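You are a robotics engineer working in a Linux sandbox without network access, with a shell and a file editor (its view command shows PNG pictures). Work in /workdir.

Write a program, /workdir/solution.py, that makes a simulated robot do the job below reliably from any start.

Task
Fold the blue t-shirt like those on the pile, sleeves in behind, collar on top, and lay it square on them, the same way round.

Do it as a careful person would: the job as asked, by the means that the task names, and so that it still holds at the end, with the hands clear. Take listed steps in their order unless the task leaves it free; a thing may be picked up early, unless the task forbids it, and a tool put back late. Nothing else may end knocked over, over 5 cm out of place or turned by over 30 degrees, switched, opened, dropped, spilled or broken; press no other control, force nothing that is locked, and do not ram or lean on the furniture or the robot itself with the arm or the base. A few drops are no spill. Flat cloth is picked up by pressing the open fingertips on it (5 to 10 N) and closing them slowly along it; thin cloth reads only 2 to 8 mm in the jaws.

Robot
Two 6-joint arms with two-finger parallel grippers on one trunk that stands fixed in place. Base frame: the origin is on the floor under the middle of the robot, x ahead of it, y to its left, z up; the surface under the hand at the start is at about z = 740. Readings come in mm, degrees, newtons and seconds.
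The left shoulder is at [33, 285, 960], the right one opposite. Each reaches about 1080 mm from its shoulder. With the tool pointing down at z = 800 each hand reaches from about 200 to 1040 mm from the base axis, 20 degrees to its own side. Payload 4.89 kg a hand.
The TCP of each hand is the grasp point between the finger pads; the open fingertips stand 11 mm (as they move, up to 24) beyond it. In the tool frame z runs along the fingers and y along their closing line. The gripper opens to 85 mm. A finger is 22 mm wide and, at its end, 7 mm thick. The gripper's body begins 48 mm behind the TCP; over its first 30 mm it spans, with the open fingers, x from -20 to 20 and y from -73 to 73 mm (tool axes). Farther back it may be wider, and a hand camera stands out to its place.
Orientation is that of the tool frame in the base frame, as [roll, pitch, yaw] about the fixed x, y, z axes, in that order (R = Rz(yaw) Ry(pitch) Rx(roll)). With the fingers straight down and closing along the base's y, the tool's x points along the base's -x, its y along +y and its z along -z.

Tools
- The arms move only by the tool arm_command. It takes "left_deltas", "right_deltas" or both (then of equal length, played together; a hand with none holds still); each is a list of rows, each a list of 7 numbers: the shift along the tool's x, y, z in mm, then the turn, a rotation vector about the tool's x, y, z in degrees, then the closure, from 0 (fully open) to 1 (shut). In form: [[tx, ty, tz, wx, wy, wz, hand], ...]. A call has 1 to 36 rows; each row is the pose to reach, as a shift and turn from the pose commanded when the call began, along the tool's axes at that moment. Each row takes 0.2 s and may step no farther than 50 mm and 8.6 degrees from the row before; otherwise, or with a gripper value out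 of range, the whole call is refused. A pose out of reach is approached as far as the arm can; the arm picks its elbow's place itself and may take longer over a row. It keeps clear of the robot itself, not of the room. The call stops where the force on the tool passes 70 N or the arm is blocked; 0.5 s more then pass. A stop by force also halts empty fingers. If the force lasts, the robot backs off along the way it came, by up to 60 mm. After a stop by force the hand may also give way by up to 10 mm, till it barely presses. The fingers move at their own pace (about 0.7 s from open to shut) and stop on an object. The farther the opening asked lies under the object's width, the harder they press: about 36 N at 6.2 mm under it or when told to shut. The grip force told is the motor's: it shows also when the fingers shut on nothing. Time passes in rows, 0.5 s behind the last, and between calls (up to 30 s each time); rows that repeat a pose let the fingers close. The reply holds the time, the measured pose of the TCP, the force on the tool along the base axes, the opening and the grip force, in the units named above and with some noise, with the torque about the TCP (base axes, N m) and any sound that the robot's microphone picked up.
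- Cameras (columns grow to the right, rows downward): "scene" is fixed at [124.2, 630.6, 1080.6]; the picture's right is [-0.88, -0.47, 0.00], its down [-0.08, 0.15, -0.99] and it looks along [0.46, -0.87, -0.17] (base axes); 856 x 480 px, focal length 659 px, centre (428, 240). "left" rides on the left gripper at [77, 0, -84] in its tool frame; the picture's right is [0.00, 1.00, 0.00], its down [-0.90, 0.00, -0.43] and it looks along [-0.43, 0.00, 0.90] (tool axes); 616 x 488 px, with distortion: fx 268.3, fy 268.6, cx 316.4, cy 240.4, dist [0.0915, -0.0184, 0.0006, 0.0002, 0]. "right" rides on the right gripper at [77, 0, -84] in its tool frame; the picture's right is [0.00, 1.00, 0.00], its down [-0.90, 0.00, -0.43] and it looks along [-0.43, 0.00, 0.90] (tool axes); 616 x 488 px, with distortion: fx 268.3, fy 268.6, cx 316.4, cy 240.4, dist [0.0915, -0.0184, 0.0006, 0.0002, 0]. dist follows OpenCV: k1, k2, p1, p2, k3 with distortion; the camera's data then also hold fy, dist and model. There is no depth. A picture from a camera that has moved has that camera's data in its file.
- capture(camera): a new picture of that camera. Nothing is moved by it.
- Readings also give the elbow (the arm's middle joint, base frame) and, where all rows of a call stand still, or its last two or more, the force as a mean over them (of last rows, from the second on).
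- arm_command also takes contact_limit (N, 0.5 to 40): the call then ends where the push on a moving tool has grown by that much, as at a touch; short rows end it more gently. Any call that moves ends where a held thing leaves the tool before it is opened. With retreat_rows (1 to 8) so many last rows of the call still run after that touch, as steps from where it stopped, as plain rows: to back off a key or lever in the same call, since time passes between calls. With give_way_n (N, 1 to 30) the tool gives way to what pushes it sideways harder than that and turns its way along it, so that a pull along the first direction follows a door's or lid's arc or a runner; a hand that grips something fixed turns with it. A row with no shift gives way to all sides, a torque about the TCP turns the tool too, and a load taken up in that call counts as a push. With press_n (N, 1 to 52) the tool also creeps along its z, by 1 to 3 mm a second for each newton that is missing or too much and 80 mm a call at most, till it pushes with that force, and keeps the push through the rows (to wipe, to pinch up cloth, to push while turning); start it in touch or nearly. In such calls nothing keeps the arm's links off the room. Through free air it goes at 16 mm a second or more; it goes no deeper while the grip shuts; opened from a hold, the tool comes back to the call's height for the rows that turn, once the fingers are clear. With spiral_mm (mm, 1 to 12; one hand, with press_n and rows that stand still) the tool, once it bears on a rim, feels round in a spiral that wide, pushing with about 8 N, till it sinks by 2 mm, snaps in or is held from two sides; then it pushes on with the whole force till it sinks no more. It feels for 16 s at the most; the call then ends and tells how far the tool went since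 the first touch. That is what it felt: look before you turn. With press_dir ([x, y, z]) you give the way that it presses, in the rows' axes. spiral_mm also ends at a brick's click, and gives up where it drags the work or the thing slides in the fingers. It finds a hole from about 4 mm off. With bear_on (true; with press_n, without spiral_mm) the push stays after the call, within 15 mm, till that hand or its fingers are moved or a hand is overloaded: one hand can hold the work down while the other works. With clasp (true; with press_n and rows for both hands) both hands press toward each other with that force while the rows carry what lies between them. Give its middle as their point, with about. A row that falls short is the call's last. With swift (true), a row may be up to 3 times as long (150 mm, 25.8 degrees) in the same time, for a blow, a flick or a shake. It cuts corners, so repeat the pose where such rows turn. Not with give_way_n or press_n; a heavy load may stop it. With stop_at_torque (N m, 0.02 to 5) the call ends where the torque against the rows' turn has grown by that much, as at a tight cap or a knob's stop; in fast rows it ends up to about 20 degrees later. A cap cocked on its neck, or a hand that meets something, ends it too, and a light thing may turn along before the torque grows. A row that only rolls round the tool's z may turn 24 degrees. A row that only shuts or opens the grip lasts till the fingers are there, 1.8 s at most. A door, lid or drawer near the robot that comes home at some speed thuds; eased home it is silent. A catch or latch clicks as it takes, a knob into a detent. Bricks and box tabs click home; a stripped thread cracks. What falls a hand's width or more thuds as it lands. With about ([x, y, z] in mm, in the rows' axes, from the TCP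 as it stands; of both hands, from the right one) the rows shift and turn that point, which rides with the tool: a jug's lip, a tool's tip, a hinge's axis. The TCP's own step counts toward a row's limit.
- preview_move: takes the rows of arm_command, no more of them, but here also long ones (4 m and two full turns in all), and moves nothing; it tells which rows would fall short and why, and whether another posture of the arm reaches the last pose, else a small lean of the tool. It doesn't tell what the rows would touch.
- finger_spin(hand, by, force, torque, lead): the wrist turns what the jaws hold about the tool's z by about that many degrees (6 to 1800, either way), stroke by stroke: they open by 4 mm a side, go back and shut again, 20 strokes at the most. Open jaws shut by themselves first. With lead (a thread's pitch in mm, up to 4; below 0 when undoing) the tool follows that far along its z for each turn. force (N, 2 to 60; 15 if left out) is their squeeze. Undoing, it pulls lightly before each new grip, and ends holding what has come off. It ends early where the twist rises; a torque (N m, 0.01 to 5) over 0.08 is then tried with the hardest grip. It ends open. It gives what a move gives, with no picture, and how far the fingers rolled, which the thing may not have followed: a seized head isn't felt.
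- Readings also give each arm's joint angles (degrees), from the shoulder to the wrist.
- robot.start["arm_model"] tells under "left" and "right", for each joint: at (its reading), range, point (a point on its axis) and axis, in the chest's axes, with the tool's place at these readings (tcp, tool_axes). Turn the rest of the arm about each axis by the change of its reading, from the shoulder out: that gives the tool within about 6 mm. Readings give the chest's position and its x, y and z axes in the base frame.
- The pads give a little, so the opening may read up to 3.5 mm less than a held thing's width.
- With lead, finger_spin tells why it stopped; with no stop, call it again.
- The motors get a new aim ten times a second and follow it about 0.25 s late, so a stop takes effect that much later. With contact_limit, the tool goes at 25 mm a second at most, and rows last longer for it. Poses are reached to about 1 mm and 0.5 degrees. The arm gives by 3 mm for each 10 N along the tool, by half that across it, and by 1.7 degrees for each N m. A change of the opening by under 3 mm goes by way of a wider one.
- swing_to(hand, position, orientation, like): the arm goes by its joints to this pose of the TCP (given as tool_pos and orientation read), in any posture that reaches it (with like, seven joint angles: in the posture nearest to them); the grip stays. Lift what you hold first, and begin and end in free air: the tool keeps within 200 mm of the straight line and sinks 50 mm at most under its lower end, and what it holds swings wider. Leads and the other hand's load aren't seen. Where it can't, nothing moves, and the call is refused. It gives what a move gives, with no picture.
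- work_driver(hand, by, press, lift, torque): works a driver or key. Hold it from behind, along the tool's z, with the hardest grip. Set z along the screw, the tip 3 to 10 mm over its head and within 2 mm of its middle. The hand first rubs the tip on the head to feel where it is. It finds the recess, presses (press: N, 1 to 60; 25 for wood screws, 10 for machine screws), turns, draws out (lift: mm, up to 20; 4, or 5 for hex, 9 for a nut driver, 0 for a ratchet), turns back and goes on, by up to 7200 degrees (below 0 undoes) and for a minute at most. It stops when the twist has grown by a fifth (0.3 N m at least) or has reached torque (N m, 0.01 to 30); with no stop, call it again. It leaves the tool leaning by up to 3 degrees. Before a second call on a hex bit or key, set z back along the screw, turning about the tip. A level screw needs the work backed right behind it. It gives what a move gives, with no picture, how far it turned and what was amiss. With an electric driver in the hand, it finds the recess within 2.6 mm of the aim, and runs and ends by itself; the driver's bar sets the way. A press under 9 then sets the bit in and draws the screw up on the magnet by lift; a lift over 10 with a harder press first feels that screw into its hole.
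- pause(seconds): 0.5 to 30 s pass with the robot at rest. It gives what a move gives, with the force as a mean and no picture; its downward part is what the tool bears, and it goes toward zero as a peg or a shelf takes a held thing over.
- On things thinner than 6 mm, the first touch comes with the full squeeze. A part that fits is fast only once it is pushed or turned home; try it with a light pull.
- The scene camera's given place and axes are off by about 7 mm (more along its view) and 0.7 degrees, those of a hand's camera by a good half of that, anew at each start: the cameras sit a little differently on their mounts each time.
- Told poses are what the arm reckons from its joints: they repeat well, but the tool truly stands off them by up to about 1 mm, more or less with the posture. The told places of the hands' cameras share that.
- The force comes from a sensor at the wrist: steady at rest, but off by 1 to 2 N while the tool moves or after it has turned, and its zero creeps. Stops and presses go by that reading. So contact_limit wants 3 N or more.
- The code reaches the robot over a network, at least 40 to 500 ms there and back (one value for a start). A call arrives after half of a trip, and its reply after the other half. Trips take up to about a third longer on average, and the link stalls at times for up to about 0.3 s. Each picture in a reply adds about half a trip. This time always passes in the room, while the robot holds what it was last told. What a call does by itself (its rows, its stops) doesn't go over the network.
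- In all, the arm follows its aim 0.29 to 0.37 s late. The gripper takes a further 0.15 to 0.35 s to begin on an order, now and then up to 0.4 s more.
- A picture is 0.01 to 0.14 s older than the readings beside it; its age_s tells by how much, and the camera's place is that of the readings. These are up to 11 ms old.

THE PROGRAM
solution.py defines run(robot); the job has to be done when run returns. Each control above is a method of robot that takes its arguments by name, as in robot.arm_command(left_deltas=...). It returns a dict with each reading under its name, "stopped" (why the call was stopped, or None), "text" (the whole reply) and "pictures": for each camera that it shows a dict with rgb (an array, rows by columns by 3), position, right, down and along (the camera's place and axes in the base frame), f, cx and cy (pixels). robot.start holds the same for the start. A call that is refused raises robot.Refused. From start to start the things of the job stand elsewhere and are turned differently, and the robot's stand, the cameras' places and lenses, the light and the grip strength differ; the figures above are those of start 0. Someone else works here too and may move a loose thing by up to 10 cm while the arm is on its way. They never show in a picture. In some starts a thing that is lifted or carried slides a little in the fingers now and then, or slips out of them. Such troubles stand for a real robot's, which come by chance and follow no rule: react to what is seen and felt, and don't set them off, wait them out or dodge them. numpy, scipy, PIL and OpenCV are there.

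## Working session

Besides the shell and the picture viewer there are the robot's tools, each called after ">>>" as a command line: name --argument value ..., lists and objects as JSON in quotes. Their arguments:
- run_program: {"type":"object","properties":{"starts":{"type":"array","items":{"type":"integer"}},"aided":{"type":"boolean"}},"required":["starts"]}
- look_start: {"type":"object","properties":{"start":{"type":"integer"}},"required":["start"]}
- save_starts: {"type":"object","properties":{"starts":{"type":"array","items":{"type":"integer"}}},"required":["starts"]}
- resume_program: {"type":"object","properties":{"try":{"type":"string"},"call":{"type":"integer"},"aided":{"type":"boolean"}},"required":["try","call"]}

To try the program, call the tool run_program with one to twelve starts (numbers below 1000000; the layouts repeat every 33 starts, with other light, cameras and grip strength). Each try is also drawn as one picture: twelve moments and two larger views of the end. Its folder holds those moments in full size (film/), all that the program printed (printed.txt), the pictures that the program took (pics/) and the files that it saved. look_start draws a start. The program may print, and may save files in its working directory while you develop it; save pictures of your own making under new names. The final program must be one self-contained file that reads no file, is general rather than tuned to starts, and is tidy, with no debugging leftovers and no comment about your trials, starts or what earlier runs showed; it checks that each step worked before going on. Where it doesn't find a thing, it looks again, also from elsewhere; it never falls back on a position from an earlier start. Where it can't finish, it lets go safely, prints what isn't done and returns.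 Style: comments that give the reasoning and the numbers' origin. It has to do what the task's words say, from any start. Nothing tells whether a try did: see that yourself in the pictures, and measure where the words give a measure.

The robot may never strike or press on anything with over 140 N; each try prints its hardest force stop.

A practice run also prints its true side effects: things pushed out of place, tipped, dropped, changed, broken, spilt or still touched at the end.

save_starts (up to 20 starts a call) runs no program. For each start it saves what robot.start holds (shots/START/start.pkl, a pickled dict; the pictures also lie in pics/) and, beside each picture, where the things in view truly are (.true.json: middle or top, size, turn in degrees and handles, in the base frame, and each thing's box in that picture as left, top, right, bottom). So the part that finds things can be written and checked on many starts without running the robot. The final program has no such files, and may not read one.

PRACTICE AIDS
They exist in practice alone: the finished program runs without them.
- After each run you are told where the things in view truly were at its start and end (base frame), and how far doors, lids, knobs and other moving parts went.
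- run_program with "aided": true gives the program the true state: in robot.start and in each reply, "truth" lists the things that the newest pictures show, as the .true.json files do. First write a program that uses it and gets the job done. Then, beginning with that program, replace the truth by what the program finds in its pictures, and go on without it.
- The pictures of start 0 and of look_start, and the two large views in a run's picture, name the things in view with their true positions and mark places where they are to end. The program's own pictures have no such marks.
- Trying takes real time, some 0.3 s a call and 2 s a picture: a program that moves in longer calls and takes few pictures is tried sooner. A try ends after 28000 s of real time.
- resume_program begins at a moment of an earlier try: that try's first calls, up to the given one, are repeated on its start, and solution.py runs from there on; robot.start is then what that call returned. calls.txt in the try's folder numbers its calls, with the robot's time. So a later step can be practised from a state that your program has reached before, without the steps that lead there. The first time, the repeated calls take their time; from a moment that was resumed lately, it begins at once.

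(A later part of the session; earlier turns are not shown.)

View /workdir/tmp/a.png

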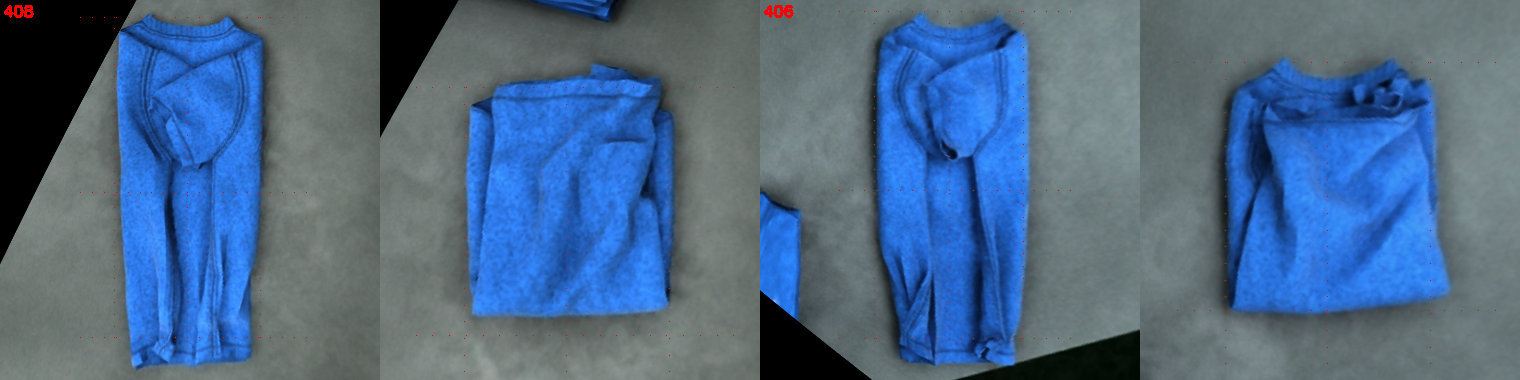

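```bash
cd /workdir/dev; wc p[0-9]_*.py; cat p0_head.py p1_arm.py
```

```text
   99   479  3351 p0_head.py
   69   573  3933 p1_arm.py
  236  1690 13381 p2_move.py
  143   953  7828 p3_see.py
   91   584  4573 p4_scene.py
   98   634  5369 p5_shirt.py
  246  1982 14012 p6_hold.py
  465  2998 25224 p7_job.py
 1447  9893 77671 total
"""Fold the loose t-shirt like those on the pile and lay it on them.

1. Survey the table with the hand cameras: the pile, the loose shirt and the free room.
2. Hang the shirt up and draw it out on the table, until it is seen to lie flat and face down.
3. Fold both sides in with their sleeves, to the pile's width, and the hem up, to its length.
4. Hang the packet up by its fold and lower it onto the pile, which turns it face up.

Each step is checked by the jaws' width or in pictures; after a setback the shirt is laid out anew.
Lengths are in mm, angles in degrees, forces in newtons.
"""
from collections import namedtuple
from itertools import combinations, product
from operator import itemgetter

import numpy as np
import cv2
from scipy import ndimage
from scipy.optimize import least_squares
from scipy.spatial import cKDTree
from scipy.spatial.transform import Rotation

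HANDS = ("left", "right")
UP = np.array([0.0, 0.0, 1.0])
TABLE = 740.0       # height of the table, from the robot's description
TIP = 24.0          # shut fingertips stand this far beyond the TCP
FULL_OPEN = 85.0
CAMERA = np.array([77.0, 0.0, -84.0])       # a hand's camera, in tool axes from the TCP


def unit(v):
    v = np.asarray(v, float)
    return v / np.maximum(np.linalg.norm(v, axis=-1, keepdims=True), 1e-9)


def heading(degrees):
    return np.stack([np.cos(np.radians(degrees)), np.sin(np.radians(degrees))], -1)


def bearing(v):
    return float(np.degrees(np.arctan2(v[1], v[0])))


def cross(a, b):
    return a[..., 0] * b[..., 1] - a[..., 1] * b[..., 0]


def wrap(degrees, period=360.0):
    return (degrees + period / 2) % period - period / 2


def at(xy, height):
    """The point so high over the table."""
    return np.array([xy[0], xy[1], TABLE + height])


def mirrored(u, v):
    return np.array([[u, v], [-u, v]], float)


class Axes:
    """A garment's own axes on the table: u across, v from the collar toward the hem."""

    def __init__(self, origin, collar):
        self.origin, self.collar = np.asarray(origin, float), collar
        self.u, self.v = heading(collar + 90), -heading(collar)

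    def world(self, uv):
        uv = np.asarray(uv, float)
        return self.origin + uv[..., :1] * self.u + uv[..., 1:] * self.v

    def local(self, xy):
        return (np.asarray(xy, float) - self.origin) @ np.array([self.u, self.v]).T


def centred(shape, middle, collar):
    """The axes that put the middle of a shape on this point."""
    return Axes(Axes(middle, collar).world(-shape.mean(0)), collar)


class Setback(Exception):
    """A step did not work; the hands let go and the job is taken up afresh."""


class Impasse(Setback):
    """A setback that another attempt would not get past."""


def tool_frames(yaw, pitch=0.0, roll=0.0):
    """Tool pointing down, its camera side facing away from `yaw`, closing across `yaw`.
    Pitch swings the fingers toward `yaw` and keeps both tips level; roll swings them sideways."""
    angles = np.stack(np.broadcast_arrays(yaw, -np.asarray(pitch), roll), -1).astype(float)
    return Rotation.from_euler("ZYX", angles, degrees=True).as_matrix() @ np.diag([-1.0, 1.0, -1.0])


def tip_shortfall(opening):
    """Open fingertips end short of shut ones, by 13 mm at full opening: they swing on links."""
    return 13.0 * (max(opening - 10.0, 0.0) / (FULL_OPEN - 10.0)) ** 2


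# ------------------------ The arms

class Arm:
    """Closed-form posture of one arm (elbow up, wrist ahead, as it starts) and balls that cover it."""

    # Balls on the hand, (x, y, z, radius) in tool axes from the TCP: fingers, their links, body,
    # wrist housing, camera, and a boss on the back that stands 52 mm off the axis.
    HAND = np.array([[0, 14, 2, 16], [0, -14, 2, 16], [0, 32, -42, 25], [0, -32, -42, 25],
                     [0, 0, -90, 42], [0, 0, -140, 42], [0, 0, -190, 42], [0, 0, -235, 45],
                     [0, 0, -270, 45], [80, 0, -92, 27], [-33, 14, -88, 24], [-33, -14, -88, 24]], float)
    # Then wrist joints, forearm, elbow and upper arm, as large as the robot's own check takes them.
    RADII = np.r_[HAND[:, 3], 45, 45, 45, 45, 50, 50, 56, 72, 72, 65, 72, 74, 74, 76]

    def __init__(self, model):
        point = np.array(model["point"], float) + model["chest"]
        axis = np.array(model["axis"], float)
        self.base = point[0]
        self.side = -np.sign(axis[0][2])                       # +1 left, -1 right
        in_plane = lambda v: np.linalg.norm(v - (v @ axis[1]) * axis[1])
        self.upper = in_plane(point[3] - point[1])
        self.fore = in_plane(point[4] - point[3])
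        self.offset = abs((point[5] - point[0]) @ axis[1])
        self.knuckle = abs((point[6] - point[5]) @ axis[5])
        self.hand = abs((np.array(model["tcp"]) + model["chest"] - point[5]) @ axis[6])

    def posture(self, tip, frames):
        """For fingertips at `tip` and each tool frame: reach to spare (mm), last joint (degrees),
        how squarely the wrist is bent (0 = singular) and the balls' centres."""
        x, z = frames[..., 0], frames[..., 2]
        tcp = tip - TIP * z
        wrist = tcp - self.hand * z
        d = wrist - self.base
        radius = np.maximum(np.hypot(d[:, 0], d[:, 1]), self.offset + 1)
        swing = np.arctan2(d[:, 1], d[:, 0]) + self.side * np.arcsin(self.offset / radius)
        ahead = np.stack([np.cos(swing), np.sin(swing), 0 * swing], -1)
        across = np.cross(UP, ahead)
        out = self.side * across
        knuckle = np.cross(z, across)
        bend = np.linalg.norm(knuckle, axis=-1)
        knuckle = unit(knuckle)
        inner = wrist - self.knuckle * knuckle
        end = inner + self.offset * out
        span = np.linalg.norm(end - self.base, axis=-1)
        line = (end - self.base) / span[:, None]
        along = np.minimum((span ** 2 + self.upper ** 2 - self.fore ** 2) / (2 * span), self.upper)
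        elbow = (self.base + along[:, None] * line
                 + np.sqrt(self.upper ** 2 - along ** 2)[:, None] * np.cross(line, across))
        spin = np.degrees(np.arctan2(np.sum(np.cross(knuckle, x) * z, -1), -np.sum(knuckle * x, -1)))
        links = [inner + 30 * knuckle, inner - 25 * knuckle, end - 70 * out, end - 20 * out, end + 34 * out]
        links += [end + k * (elbow - end) for k in (0.2, 0.4, 0.6, 0.8)]
        links += [elbow] + [elbow + k * (self.base - elbow) - self.offset * out for k in (0, 0.25, 0.5)]
        links += [elbow - 185 * out]
        balls = np.concatenate([tcp[:, None] + self.HAND[:, :3] @ frames.transpose(0, 2, 1),
                                np.stack(links, 1)], 1)
        spare = np.minimum(self.upper + self.fore - span, np.minimum(span - 150, radius - self.offset - 60))
        return spare, self.side * spin, bend, balls


def gaps_between(balls_a, balls_b):
    """Least clearance between two arms for every pair of their postures."""
    a, b = balls_a.astype("f4"), balls_b.astype("f4")
    centre = a[:, 0].mean(0)
    a, b = (a - centre).reshape(-1, 3), (b - centre).reshape(-1, 3)
    d = np.sqrt(np.maximum((a * a).sum(1)[:, None] + (b * b).sum(1) - 2 * a @ b.T, 0))
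    radii = Arm.RADII.astype("f4")
    d = (d.reshape(len(balls_a), len(radii), -1) - radii[:, None]).min(1)
    return (d.reshape(len(balls_a), len(balls_b), -1) - radii).min(2)
```

```bash
cd /workdir/dev; cat p2_move.py
```

```text
class Stop:
    """A waypoint: for each hand a pose [x, y, z, yaw, lean x, lean y] of its fingertips. The lean is
    a wish; `kind` says how far the planner may depart from it. `speed` (mm/s) is for the way there."""

    # (pitch, roll) choices, and the cost of being 30 degrees off the wish. A pinch needs both
    # fingertips on the table, so it allows no roll; hanging cloth hardly cares how the hand leans.
    ANY = np.array([(p, r) for p in range(-84, 85, 12) for r in range(-84, 85, 12) if np.hypot(p, r) < 88], float)
    LEANS = {"pinch": (np.array([(p, 0) for p in range(-60, 61, 4)], float), 2.0),
             "low": (ANY, 1.0), "free": (ANY, 0.15)}

    def __init__(self, poses, kind="free", speed=230.0, name=None):
        self.poses, self.kind, self.speed, self.name = poses, kind, speed, name
        self.slides = {}        # how the hands shift as they pinch here, one after the other

    def leans(self, pose):
        """The leans to choose from, and what each costs."""
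        if self.kind not in self.LEANS:
            return pose[None, 4:], np.zeros(1)
        choices, weight = self.LEANS[self.kind]
        axes = heading(pose[3] + np.array([0, 90]))
        leans = (choices + [0, (self.kind == "pinch") * axes[1] @ pose[4:]]) @ axes
        return leans, weight * ((leans - pose[4:]) ** 2).sum(1) / 900


def leaned(yaw, lean):
    """Tool frame for a yaw and a lean: the horizontal vector (degrees) that the fingers swing along."""
    lean = np.asarray(lean, float)
    tilt = np.stack([lean[..., 1], -lean[..., 0], 0 * lean[..., 0]], -1)
    return Rotation.from_rotvec(tilt, degrees=True).as_matrix() @ tool_frames(yaw)


def rows_for(steps, speed):
    """How many rows these changes of pose take. A row lasts 0.2 s and may turn by up to 8.6 degrees."""
    return np.maximum(np.linalg.norm(steps[..., :3], axis=-1) / (0.2 * speed),
                      (abs(steps[..., 3]) + np.linalg.norm(steps[..., 4:], axis=-1)) / 8.3)


class Body:
    """Plans and plays the moves of both arms."""

    IMPOSSIBLE = 1000.0

    def __init__(self, robot):
        self.robot = robot
        self.now = robot.start
        chest = np.array(robot.start["chest position"], float)
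        self.arms = {h: Arm(dict(robot.start["arm_model"][h], chest=chest)) for h in HANDS}
        self.opening = {h: FULL_OPEN for h in HANDS}
        self.ground = lambda xy: np.full(xy.shape[:-1], TABLE)

    def frame(self, hand):
        return Rotation.from_euler("xyz", self.now[hand + "_orientation"], degrees=True).as_matrix()

    def tip(self, hand):
        return np.array(self.now[hand + "_tool_pos"]) + TIP * self.frame(hand)[:, 2]

    def unwound(self, hand, tip, yaw):
        """The same yaw, counted so that going straight to it never passes the last joint's stop."""
        arm = self.arms[hand]
        ahead = bearing(tip - arm.base) + 12 * arm.side
        return ahead + wrap(yaw - ahead)

    def pose(self, hand):
        frame, tip = self.frame(hand), self.tip(hand)
        lean = unit(frame[:2, 2]) * np.degrees(np.arccos(np.clip(-frame[2, 2], -1, 1)))
        upright = leaned(0, lean).T @ frame
        yaw = np.degrees(np.arctan2(upright[0, 1], upright[0, 0]))
        joints = self.now[hand + "_joint angles"]
        rough = self.arms[hand].side * (joints[-1] - joints[0])
        return np.r_[tip, rough + wrap(yaw - rough), lean]

    def choices(self, hand, stop, pose, caution=0.0):
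        """Cost and covering balls for the best leans of one hand at one waypoint. Plans for cloth that
        is yet to be laid take `caution`: it may come to lie 25 mm off."""
        arm, (leans, cost) = self.arms[hand], stop.leans(pose)
        frames = leaned(pose[3], leans)
        spare, spin, bend, balls = arm.posture(pose[:3], frames)
        if hand in stop.slides:
            spare = np.minimum(spare, arm.posture(pose[:3] + stop.slides[hand], frames)[0])
        rough = arm.side * (pose[3] - bearing(pose[:3] - arm.base)) - 12
        spin = rough + wrap(spin - rough)
        upper = balls[:, 2:-5]
        room = (upper[..., 2] - Arm.RADII[2:-5] - self.ground(upper[..., :2])).min(1)
        post = (np.hypot(balls[..., 0] - arm.base[0], balls[..., 1]) - Arm.RADII - 50).min(1)
        least = 6 if caution or stop.kind == "pinch" else 0
        lack = np.maximum.reduce([least - spare, abs(spin) - 172 + 10 * caution, 100 * (0.3 - bend), 3 - room, -post])
        cost = (cost + (1 + 6 * caution) * (np.maximum(35 - spare, 0) / 20) ** 2 + (np.maximum(20 - room, 0) / 15) ** 2
                + np.where(lack > 0, self.IMPOSSIBLE + 20 * lack, 0))
        keep = np.argsort(cost)[:32]
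        return cost[keep], leans[keep], balls[keep]

    def plan(self, stops, from_here=True, flips=(0, 180)):
        """Choose for each hand which way round its jaws stand, and its lean at every waypoint, so
        that all is in reach and clear (dynamic programming). Gives (cost, [(stop, poses)])."""
        hands, first = list(stops[0].poses), int(from_here)
        stops = [Stop({h: self.pose(h) for h in hands}, "start")] * first + list(stops)
        marks, steps = [0.0], [stops[0]]
        for i, (before, stop) in enumerate(zip(stops, stops[1:])):
            way = max(np.linalg.norm(stop.poses[h][:3] - before.poses[h][:3]) for h in hands)
            # The first leg is cut finer: there the wrists turn far and the hands pass each other.
            parts = int(way // 70) + 4 if before.kind == "start" else int(way // 110) + 1
            marks += [i + k / parts for k in range(1, parts + 1)]
            steps += [Stop(None, "free", stop.speed)] * (parts - 1) + [stop]
        options = {h: [] for h in hands}
        for h in hands:
            for flip in flips:
                poses = np.array([stop.poses[h] for stop in stops])
                poses[first:, 3] += self.unwound(h, poses[first, :3], poses[first, 3] + flip) - poses[first, 3]
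                track = np.column_stack([np.interp(marks, range(len(stops)), column) for column in poses.T])
                options[h].append((track, [self.choices(h, step, pose, 1 - first) for step, pose in zip(steps, track)]))
        best = (np.inf, None)
        bound = lambda pair: sum(c[0][0] for _, table in pair for c in table[first:])
        for pair in sorted(product(*options.values()), key=bound):
            if bound(pair) >= best[0]:
                break
            cost, leans = self.cheapest_leans(steps, [table for _, table in pair], 1 - first)
            cost += sum(np.abs(np.diff(track[:, 3])).sum() for track, _ in pair) / 300
            tracks = {h: np.column_stack([pair[k][0][:, :4], np.array(leans)[:, k]]) for k, h in enumerate(hands)}
            cost += self.IMPOSSIBLE * self.brushing(tracks)
            if cost < best[0]:
                best = (cost, [(step, {h: tracks[h][i] for h in hands}) for i, step in enumerate(steps)][first:])
        return best

    def brushing(self, tracks):
        """Whether the arms would touch between waypoints that are clear themselves."""
        balls = []
        for hand, track in tracks.items():
            poses = np.concatenate([track[:-1] + part * np.diff(track, axis=0) for part in (0.33, 0.67)])
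            balls.append(self.arms[hand].posture(poses[:, :3], leaned(poses[:, 3], poses[:, 4:]))[3])
        return gaps_between(*balls).diagonal().min() < 2

    def cheapest_leans(self, steps, tables, caution):
        total, back, previous = 0.0, [], None
        for i, step in enumerate(steps):
            first = tables[0][i]
            second = tables[1][i] if len(tables) == 2 else (np.zeros(1), np.zeros((1, 2)), None)
            cost = first[0][:, None] + second[0]
            if second[2] is not None:
                slides = np.cumsum([np.zeros(3)] + [s * slide for s, slide in zip((1, -1), step.slides.values())], 0)
                gap = np.min([gaps_between(first[2] + slide, second[2]) for slide in slides], 0) - 6 * caution
                cost = (cost + (np.maximum(35 - gap, 0) / 20) ** 2 + (np.clip(16 - gap, 0, 20) / 3) ** 2
                        + self.IMPOSSIBLE * (gap < 8))
            if step.kind == "start":
                cost = 0 * cost
            if previous is not None:
                change = [((old[:, None] - new[1]) ** 2).sum(2) / 1200 for old, new in zip(previous, (first, second))]
                half = total[:, None, :] + change[0][:, :, None]
                whole = half.min(0)[:, :, None] + change[1]
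                back.append((half.argmin(0), whole.argmin(1)))
                total = whole.min(1)
            total = total + cost
            previous = (first[1], second[1])
        picks = [np.unravel_index(total.argmin(), total.shape)]
        for from_first, from_second in back[::-1]:
            b = from_second[picks[0]]
            picks.insert(0, (from_first[picks[0][0], b], b))
        return total.min(), [[table[i][1][pick[k]] for k, table in enumerate(tables)] for i, pick in enumerate(picks)]

    def command(self, tracks, **options):
        """One call: for each hand a list of poses, at the opening last set for it."""
        rows = {}
        for hand, poses in tracks.items():
            origin, axes = np.array(self.now[hand + "_tool_pos"]), self.frame(hand)
            rows[hand + "_deltas"], pose = [], self.pose(hand)
            for aim in poses:
                step = aim - pose
                step[3] = wrap(step[3])
                pose = pose + step / max(1.0, rows_for(step, 230.0))     # a hand that fell short catches up
                frame = leaned(pose[3], pose[4:])
                shift = axes.T @ (pose[:3] - TIP * frame[:, 2] - origin)
                turn = Rotation.from_matrix(axes.T @ frame).as_rotvec(degrees=True)
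                rows[hand + "_deltas"].append([*map(float, shift), *map(float, turn), self.closure(hand)])
        self.now = self.robot.arm_command(**rows, **options)

    def closure(self, hand):
        return float(np.clip(1 - self.opening[hand] / FULL_OPEN, 0, 1))

    def play(self, route, until=None, **options):
        """Follow a planned route up to the waypoint of that name, and take that part off it."""
        part = []
        while route and not (part and until and part[-1][0].name == until):
            part.append(route.pop(0))
        hands = list(part[0][1])
        knots = {h: np.array([self.pose(h)] + [poses[h] for _, poses in part]) for h in hands}
        speeds = np.array([stop.speed for stop, _ in part])
        spans = np.max([rows_for(np.diff(knots[h], axis=0), speeds) for h in hands], axis=0, initial=0.05)
        clock = np.r_[0, np.cumsum(spans)]
        # Shorter first and last rows keep hanging cloth from swinging.
        count = int(np.ceil(clock[-1] + 1.0))
        pace = np.ones(count)
        pace[[0, -1]] = 0.5
        times = np.cumsum(pace) * clock[-1] / pace.sum()
        tracks = {h: np.column_stack([np.interp(times, clock, column) for column in knots[h].T]) for h in hands}
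        begin = 0
        while begin < count:
            end = min(begin + 36, count)
            for h in hands:       # a rotation vector cannot tell half a turn or more
                far = np.flatnonzero(np.abs(tracks[h][begin:end, 3:] - tracks[h][begin, 3:]).sum(1) > 165)
                end = begin + far[0] if len(far) else end
            self.command({h: tracks[h][begin:end] for h in hands}, **options)
            # A row that is a little out of reach ends the call; the rest is still good.
            off = np.max([np.linalg.norm((tracks[h][begin:end] - self.pose(h)) * [1, 1, 1, 0, 1, 1], axis=1)
                          + abs(wrap(tracks[h][begin:end, 3] - self.pose(h)[3])) for h in hands], 0)
            if self.now["stopped"] or off.min() > 20:
                return False
            begin = end if off[-1] < 10 else begin + off.argmin() + 1
        return True

    def grip(self, openings, rows=1, shifts=None, **options):
        """Move the fingers in so many equal steps, while the hands make the given shifts (base axes)."""
        deltas = {}
        for hand, opening in openings.items():
            before = np.r_[np.zeros(6), self.closure(hand)]
            self.opening[hand] = opening
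            shift = self.frame(hand).T @ shifts[hand] if shifts else np.zeros(3)
            deltas[hand + "_deltas"] = np.linspace(before, np.r_[shift, 0, 0, 0, self.closure(hand)], rows + 1)[1:].tolist()
        self.now = self.robot.arm_command(**deltas, **options)

    def viewpoint(self, hand, target, distance, yaw, aside):
        """Pose that has `target` in the middle of the finger-free part of the picture, from as
        nearly above `target + aside` as the arm reaches."""
        arm = self.arms[hand]
        home = unit(arm.base[:2] - target[:2])
        best = (np.inf, None)
        for slant in range(-24, 60, 4):
            ray = unit(np.r_[-aside / distance - np.tan(np.radians(slant)) * home, -1])
            # That middle lies 10 degrees off the fingers' direction.
            lean = unit(ray[:2]) * np.degrees(np.arccos(-ray[2])) - 10 * heading(yaw)
            tip = target - distance * ray - leaned(yaw, lean) @ (CAMERA - [0, 0, TIP])
            pose = np.r_[tip, self.unwound(hand, tip, yaw), lean]
            cost = self.choices(hand, Stop(None, "fixed"), pose)[0][0] + abs(slant) / 8
            if cost < best[0]:
                best = (cost, pose)
        return best[1]
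```

```bash
cd /workdir/dev; cat p6_hold.py
```

```text
# ------------------------ Ways to handle the cloth

OPENING = 44.0      # jaws before a pinch: the inner finger INSET inside the edge, the outer one clear of it
INSET = 28.0
LAYER = 0.8         # what one layer of this cloth adds to the jaws' reading
DRAG = 50.0         # laid cloth is pulled this much farther, which smooths it
GRIP_U = 60.0       # two hands side by side, leaning apart, can pinch this far off the middle
PIN = 32.0          # a pinch this deep in the packet's fold holds its flaps too
LEVEL = 16.0        # the line from cuff to hem corner runs at this angle to the shirt's length
SCOOP = 10.0        # tilt of the jaws at an edge 8 mm thick
REACH = 1085.0      # from the shoulder, with the hand in line with the arm and 20 mm to spare

# The inner finger comes down on `point` and stays there, so that the garment is not dragged; the
# outer one slides in from the bearing `outward`, which may be varied within `turns` to gain reach.
# Tilting the jaws by `scoop` keeps the outer finger on the table beside a thick edge. A good
# pinch holds at least so many `layers`.
Pinch = namedtuple("Pinch", "point outward turns scoop layers opening", defaults=(0.0, 2, OPENING))
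# Where both hands' fingertips go next, at one height or each at its own.
Leg = namedtuple("Leg", "points height kind speed name", defaults=("low", 150.0, None))


class Hold:
    """The planned route on which two hands pinch the cloth, carry it along legs and rise again."""

    def __init__(self, body, pinches, legs, level=0.0, stiff=False, from_here=True):
        self.opening = pinches[0].opening
        self.forward = unit(np.mean(legs[-1].points, 0) - np.mean(legs[-2].points, 0))
        legs = legs + [Leg(legs[-1].points + 25 * self.forward, legs[-1].height + 70)]
        held = np.array([pinch.point for pinch in pinches])
        rough = awkwardness(body, [(held, 0)] + [leg[:2] for leg in legs])

        def planned(k, ways):
            hands, ways = HANDS[::1 - 2 * k], np.array(ways)
            stops = self.stops(hands, held, ways, legs, level)
            for stop, (h, way, pinch) in product(stops[:2], zip(hands, ways, pinches)):
                stop.poses[h][4:] = -pinch.scoop * heading(way)
            shifts = [np.r_[-self.opening / 2 * heading(way), 0] for way in ways]
            stops[1].slides = dict(zip(hands, shifts))
            cost, route = body.plan(stops, from_here)
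            cost += 2 * rough[k] + sum(((way - pinch.outward) / 30) ** 2 for way, pinch in zip(ways, pinches))
            return cost, route, stops, list(zip(hands, shifts, pinches)), k

        best = (np.inf,)
        for k in np.argsort(rough):
            if rough[k] < min(rough) + (3 if best[0] < body.IMPOSSIBLE else 8):
                ways = [self.easiest_way(body, h, pinch) for h, pinch in zip(HANDS[::1 - 2 * k], pinches)]
                best = min(best, planned(k, ways), key=itemgetter(0))
        if 1 <= best[0] / body.IMPOSSIBLE < 6:     # what suits each hand alone may not suit both
            fans = [pinch.outward + np.linspace(*pinch.turns, 3) for pinch in pinches]
            best = min(best, *(planned(best[-1], ways) for ways in product(*fans)), key=itemgetter(0))
        self.cost, self.route, stops, self.pinches, _ = best
        if stiff and self.cost < body.IMPOSSIBLE:
            cost, route = body.plan(self.untwisted(stops, self.route), from_here)
            self.route = route if cost < body.IMPOSSIBLE else self.route
        for stop, poses in self.route:
            for pose in poses.values():     # a leaning fingertip, 22 mm wide, comes down with its corner
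                pose[2] += 11 * np.sin(np.radians(np.linalg.norm(pose[4:]))) * (stop.name in ("down", "laid"))

    @staticmethod
    def easiest_way(body, hand, pinch):
        """A pinching hand can lean only across its closing line, so far away that line must turn."""
        def cost(way):
            tip = at(pinch.point + pinch.opening / 2 * heading(way), 0)
            poses = [np.r_[tip, body.unwound(hand, tip, way + turn), 0, 0] for turn in (90, -90)]
            return (((way - pinch.outward) / 30) ** 2
                    + 2 * min(body.choices(hand, Stop(None, "pinch"), pose)[0][0] for pose in poses))

        return min(pinch.outward + np.arange(min(pinch.turns), max(pinch.turns) + 1, 12), key=cost)

    def stops(self, hands, held, ways, legs, level):
        """Both hands turn with the line between them, and never the way round that crosses the arms."""
        sides = np.array([1, -1] if hands == HANDS else [-1, 1])

        def stop(points, height, turn, *rest):
            places = zip(hands, points, height + np.zeros(2), ways + 90 + turn)
            return Stop({h: np.r_[at(p, z), yaw, 0, 0] for h, p, z, yaw in places}, *rest)

        def state(points, height):
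            line = sides @ points
            return np.r_[np.mean(points, 0), 90 + wrap(bearing(line) - 90), np.linalg.norm(line), height + np.zeros(2)]

        jaws = held + self.opening / 2 * heading(ways)
        stops = [stop(jaws, level + 90, 0, "pinch", 230.0, "over"),
                 stop(jaws, level + 3 - tip_shortfall(self.opening), 0, "pinch", 120.0, "down")]
        first = before = state(held, level)
        for leg in legs:
            after = state(leg.points, leg.height)
            for step in np.linspace(before, after, int(abs(after[2] - before[2]) // 22) + 2)[1:]:
                points = step[:2] + np.outer(sides, heading(step[2])) * step[3] / 2
                stops.append(stop(points, step[4:], step[2] - first[2], leg.kind, leg.speed))
            stops[-1].name, before = leg.name, after
        return stops

    def width(self):
        left, right = (self.route[-1][1][h][:3] for h in HANDS)
        return np.linalg.norm(left - right)

    def narrow(self, body, width, until=None):
        """Bring the hands to no more than this far apart, up to the waypoint of that name."""
        for stop, poses in self.route:
            line = poses["left"][:3] - poses["right"][:3]
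            step = unit(line) * max(np.linalg.norm(line) - width, 0) / 2
            for h, sign in zip(HANDS, (-1, 1)):
                out = poses[h][:3] + sign * step - body.arms[h].base
                poses[h][:3] = body.arms[h].base + unit(out) * min(np.linalg.norm(out), REACH + 12)
            if until and stop.name == until:
                break
        cost, route = body.plan([Stop(poses, stop.kind, stop.speed, stop.name) for stop, poses in self.route], flips=(0,))
        self.route = route if cost < body.IMPOSSIBLE else self.route

    @staticmethod
    def untwisted(stops, route):
        """A thick packet would be wrung if the hands pitched while they hold it, so they wish for
        the pitch that the hardest waypoint needs from the pinch on."""
        for h in HANDS:
            pitch = max((poses[h][4:] @ heading(poses[h][3]) for stop, poses in route if stop.poses), key=abs)
            for stop, poses in route:
                if stop.poses:
                    stop.poses[h][4:] += pitch * heading(poses[h][3])
        return stops


def awkwardness(body, path):
    """A quick guess at what a hold costs, for each way of sharing it between the hands. `path`
    lists (pair of points, height); the pairs may be whole arrays of candidates."""
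    bases = np.array([body.arms[h].base[:2] for h in HANDS])
    costs = [0.0, 0.0]
    for k, order in enumerate((1, -1)):
        for points, height in path:
            points = points[..., ::order, :]
            # Upright hands reach 920 mm and leaning ones 1060, less above the shoulders.
            far = np.linalg.norm(points - bases, axis=-1) + 0.15 * np.maximum(height - 220, 0)
            reach = np.maximum([(far - 860) / 100, (far - 1020) / 15, (380 - points[..., 0]) / 70], 0)
            uncrossed = cross(unit(points - bases), unit(points[..., :1, :] - points[..., 1:, :])).max(-1)
            costs[k] = costs[k] + ((reach ** 2).sum((0, -1)) + (np.maximum(0.8 - uncrossed, 0) / 0.3) ** 2) / len(path)
    return costs


def laying(body, pinches, ends, way, hang):
    """Lift cloth until it hangs free, `hang` below each hand, and draw it down along `way`. The
    hands go DRAG farther than they sink, so that what already lies on the table is pulled smooth.
    A hand that cannot reach back so far begins later, but still behind its part of the cloth."""
    hang = hang + np.zeros(2)
    start = ends - (hang[:, None] + DRAG) * way
    bases = np.array([arm.base for arm in body.arms.values()]) - TABLE * UP
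    bases = min((bases, bases[::-1]), key=lambda pair: np.linalg.norm(start - pair[:, :2], axis=1).max())
    latest = DRAG - 15 + hang.max() - hang

    def aloft(gone, height, name=None):
        ways = np.linspace(gone, np.maximum(gone, latest), 20)
        points = start + ways[..., None] * way
        beyond = np.hypot(np.linalg.norm(points - bases[:, :2], axis=-1), height - bases[:, 2]) > REACH
        return Leg(points[np.minimum(beyond.sum(0), 19), [0, 1]], height, "free", 230.0, name)

    low = Leg(ends - (70 + 0.7 * DRAG) * way, 55, speed=230.0)
    return pinches, [Leg(np.array([pinch.point for pinch in pinches]), 100, speed=200.0),
                     aloft(0 * hang, hang + 20, "hung"), aloft(25 + 0 * hang, hang - 15),
                     aloft(25 + (hang - 80) / 4, hang - 15 - (hang - 70) / 4),
                     low, Leg(ends, 8, speed=120.0, name="laid")]


def cuff_pinch(axes, corner, turns):
    side = np.sign(corner[0])
    return Pinch(axes.world(corner + [-side * INSET, 4]), bearing(side * axes.u), side * np.array(turns))


def side_points(side):
    """Where a hold by cuff and hem corner sits, in the flat shirt's axes."""
    return np.array([CUFF - [12, 3], HEM - 10]) * [side, 1]


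def side_lay(body, axes, corners, place, side, slant=LEVEL):
    """Take the shirt by the two corners of a side, and lay these at the given side of `place`, coming
    `slant` degrees from the collar's end. What the pinches gather up brings the shirt 15 mm after the hands."""
    cuff = cuff_pinch(axes, corners[0], (-72, 36))
    diagonal = unit(np.sign(corners[0, 0]) * axes.u + axes.v)
    hem = Pinch(axes.world(corners[1]) - INSET * diagonal, bearing(diagonal), (-48, 60))
    held, up = side_points(1), heading(slant)
    return laying(body, [cuff, hem], place.world((held - 15 * up) * [side, 1]), up @ [side * place.u, place.v],
                  (held - CUFF * [-1, 1]) @ up - 10)


def turning(starts, ends, drop):
    """Turn an edge over. The hands go straight up to above the fold and straight down again, so that
    the cloth always hangs slack from them and what lies on the table is not pulled along."""
    way = np.linalg.norm(ends - starts, axis=1)
    return [Leg(starts + part * (ends - starts), part * drop + rise * way, name=name) for part, rise, name in
            ((0.15, 0.2, None), (0.42, 0.42, None), (0.58, 0.42, None), (0.85, 0.17, None), (1.0, 0.0, "laid"))]


def fold_line(v, width):
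    """How far from the middle a side is folded. The fold runs narrower toward the hem, so that the
    lower half later hides behind the upper."""
    return width / 2 - np.interp(v, (CUFF[1], HEM[1]), (1, 13))


def side_fold(axes, corners, width):
    """Sleeve and hem corner go in together; the bend itself takes up about 12 mm. Neither outer
    finger may come from the other hand's side: it would gather up the cloth between the hands."""
    side = np.sign(corners[0, 0])
    pinches = [cuff_pinch(axes, corners[0], (-36, 24)),
               Pinch(axes.world(corners[1] - [side * INSET, 18]), bearing(side * axes.u), (0, 36 * side))]
    # Ripples in the hem come out as it is lifted, so its way is that of a smooth shirt's corner.
    starts = np.array([abs(axes.local(pinches[0].point)), HEM - (INSET + 4, 22)])
    ends = np.column_stack([2 * fold_line(starts[:, 1], width) + 12 - starts[:, 0], starts[:, 1] + [5, -5]])
    return pinches, turning(axes.world(starts * [side, 1]), axes.world(ends * [side, 1]), 12)


def near_side(axes):
    """The side of a flat shirt that lies toward the robot."""
    return 1 if axes.u @ axes.world((0, HEM[1] / 2)) < 0 else -1


def sliding(axes, way):
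    """Shut fingertips on the folded near side draw the shirt along: it slips more easily on the table
    than under them."""
    side = near_side(axes)
    points = axes.world([(side * 60, 70), (side * 45, 390)])
    presses = [Pinch(p, bearing(p) + 90, (-48, 48), layers=0, opening=0.0) for p in points]
    return presses, [Leg(points, 4, "pinch"), Leg(points + side * way * axes.u, 4, "pinch")], 4.0


def hem_fold(axes, hem_points, length):
    """The hem goes up behind the shoulders. The thick bend takes up about 20 mm."""
    starts = hem_points - [0, INSET]
    ends = np.column_stack([starts[:, 0], 2 * length - starts[:, 1] + 20])
    starts, ends = axes.world(starts), axes.world(ends)
    return [Pinch(p, bearing(axes.v), (-36, 36), SCOOP, 3) for p in starts], turning(starts, ends, 20), 2.0


def stacking(axes, length, pile, short=0.0):
    """Hang the packet up by its fold, which pins all flaps, set its collar on the pile's collar
    and lower it toward the pile's fold: that turns it face up. `axes` start at its collar."""
    held = axes.world(mirrored(GRIP_U, length - PIN))
    hang = length + 26 - PIN
    over_pile = lambda v: pile.axes.world(mirrored(-GRIP_U, v + short - length / 2))
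    legs = [Leg(held - 0.3 * hang * axes.v, 0.68 * hang),
            Leg(held - 0.8 * hang * axes.v, hang + 20),
            Leg(held - 0.8 * hang * axes.v, hang + pile.height + 40, name="hung"),
            Leg(over_pile(-4), hang + pile.height + 40, speed=180.0, name="above"),
            Leg(over_pile(-4), hang + pile.height, speed=100.0),
            Leg(over_pile(0.53 * hang), 0.62 * hang + pile.height, speed=120.0),
            Leg(over_pile(hang - 16), pile.height + 19, speed=120.0, name="laid")]
    return [Pinch(p, bearing(axes.v), (-24, 24), SCOOP, 6, PIN + 12) for p in held], legs, 5.0, True
```

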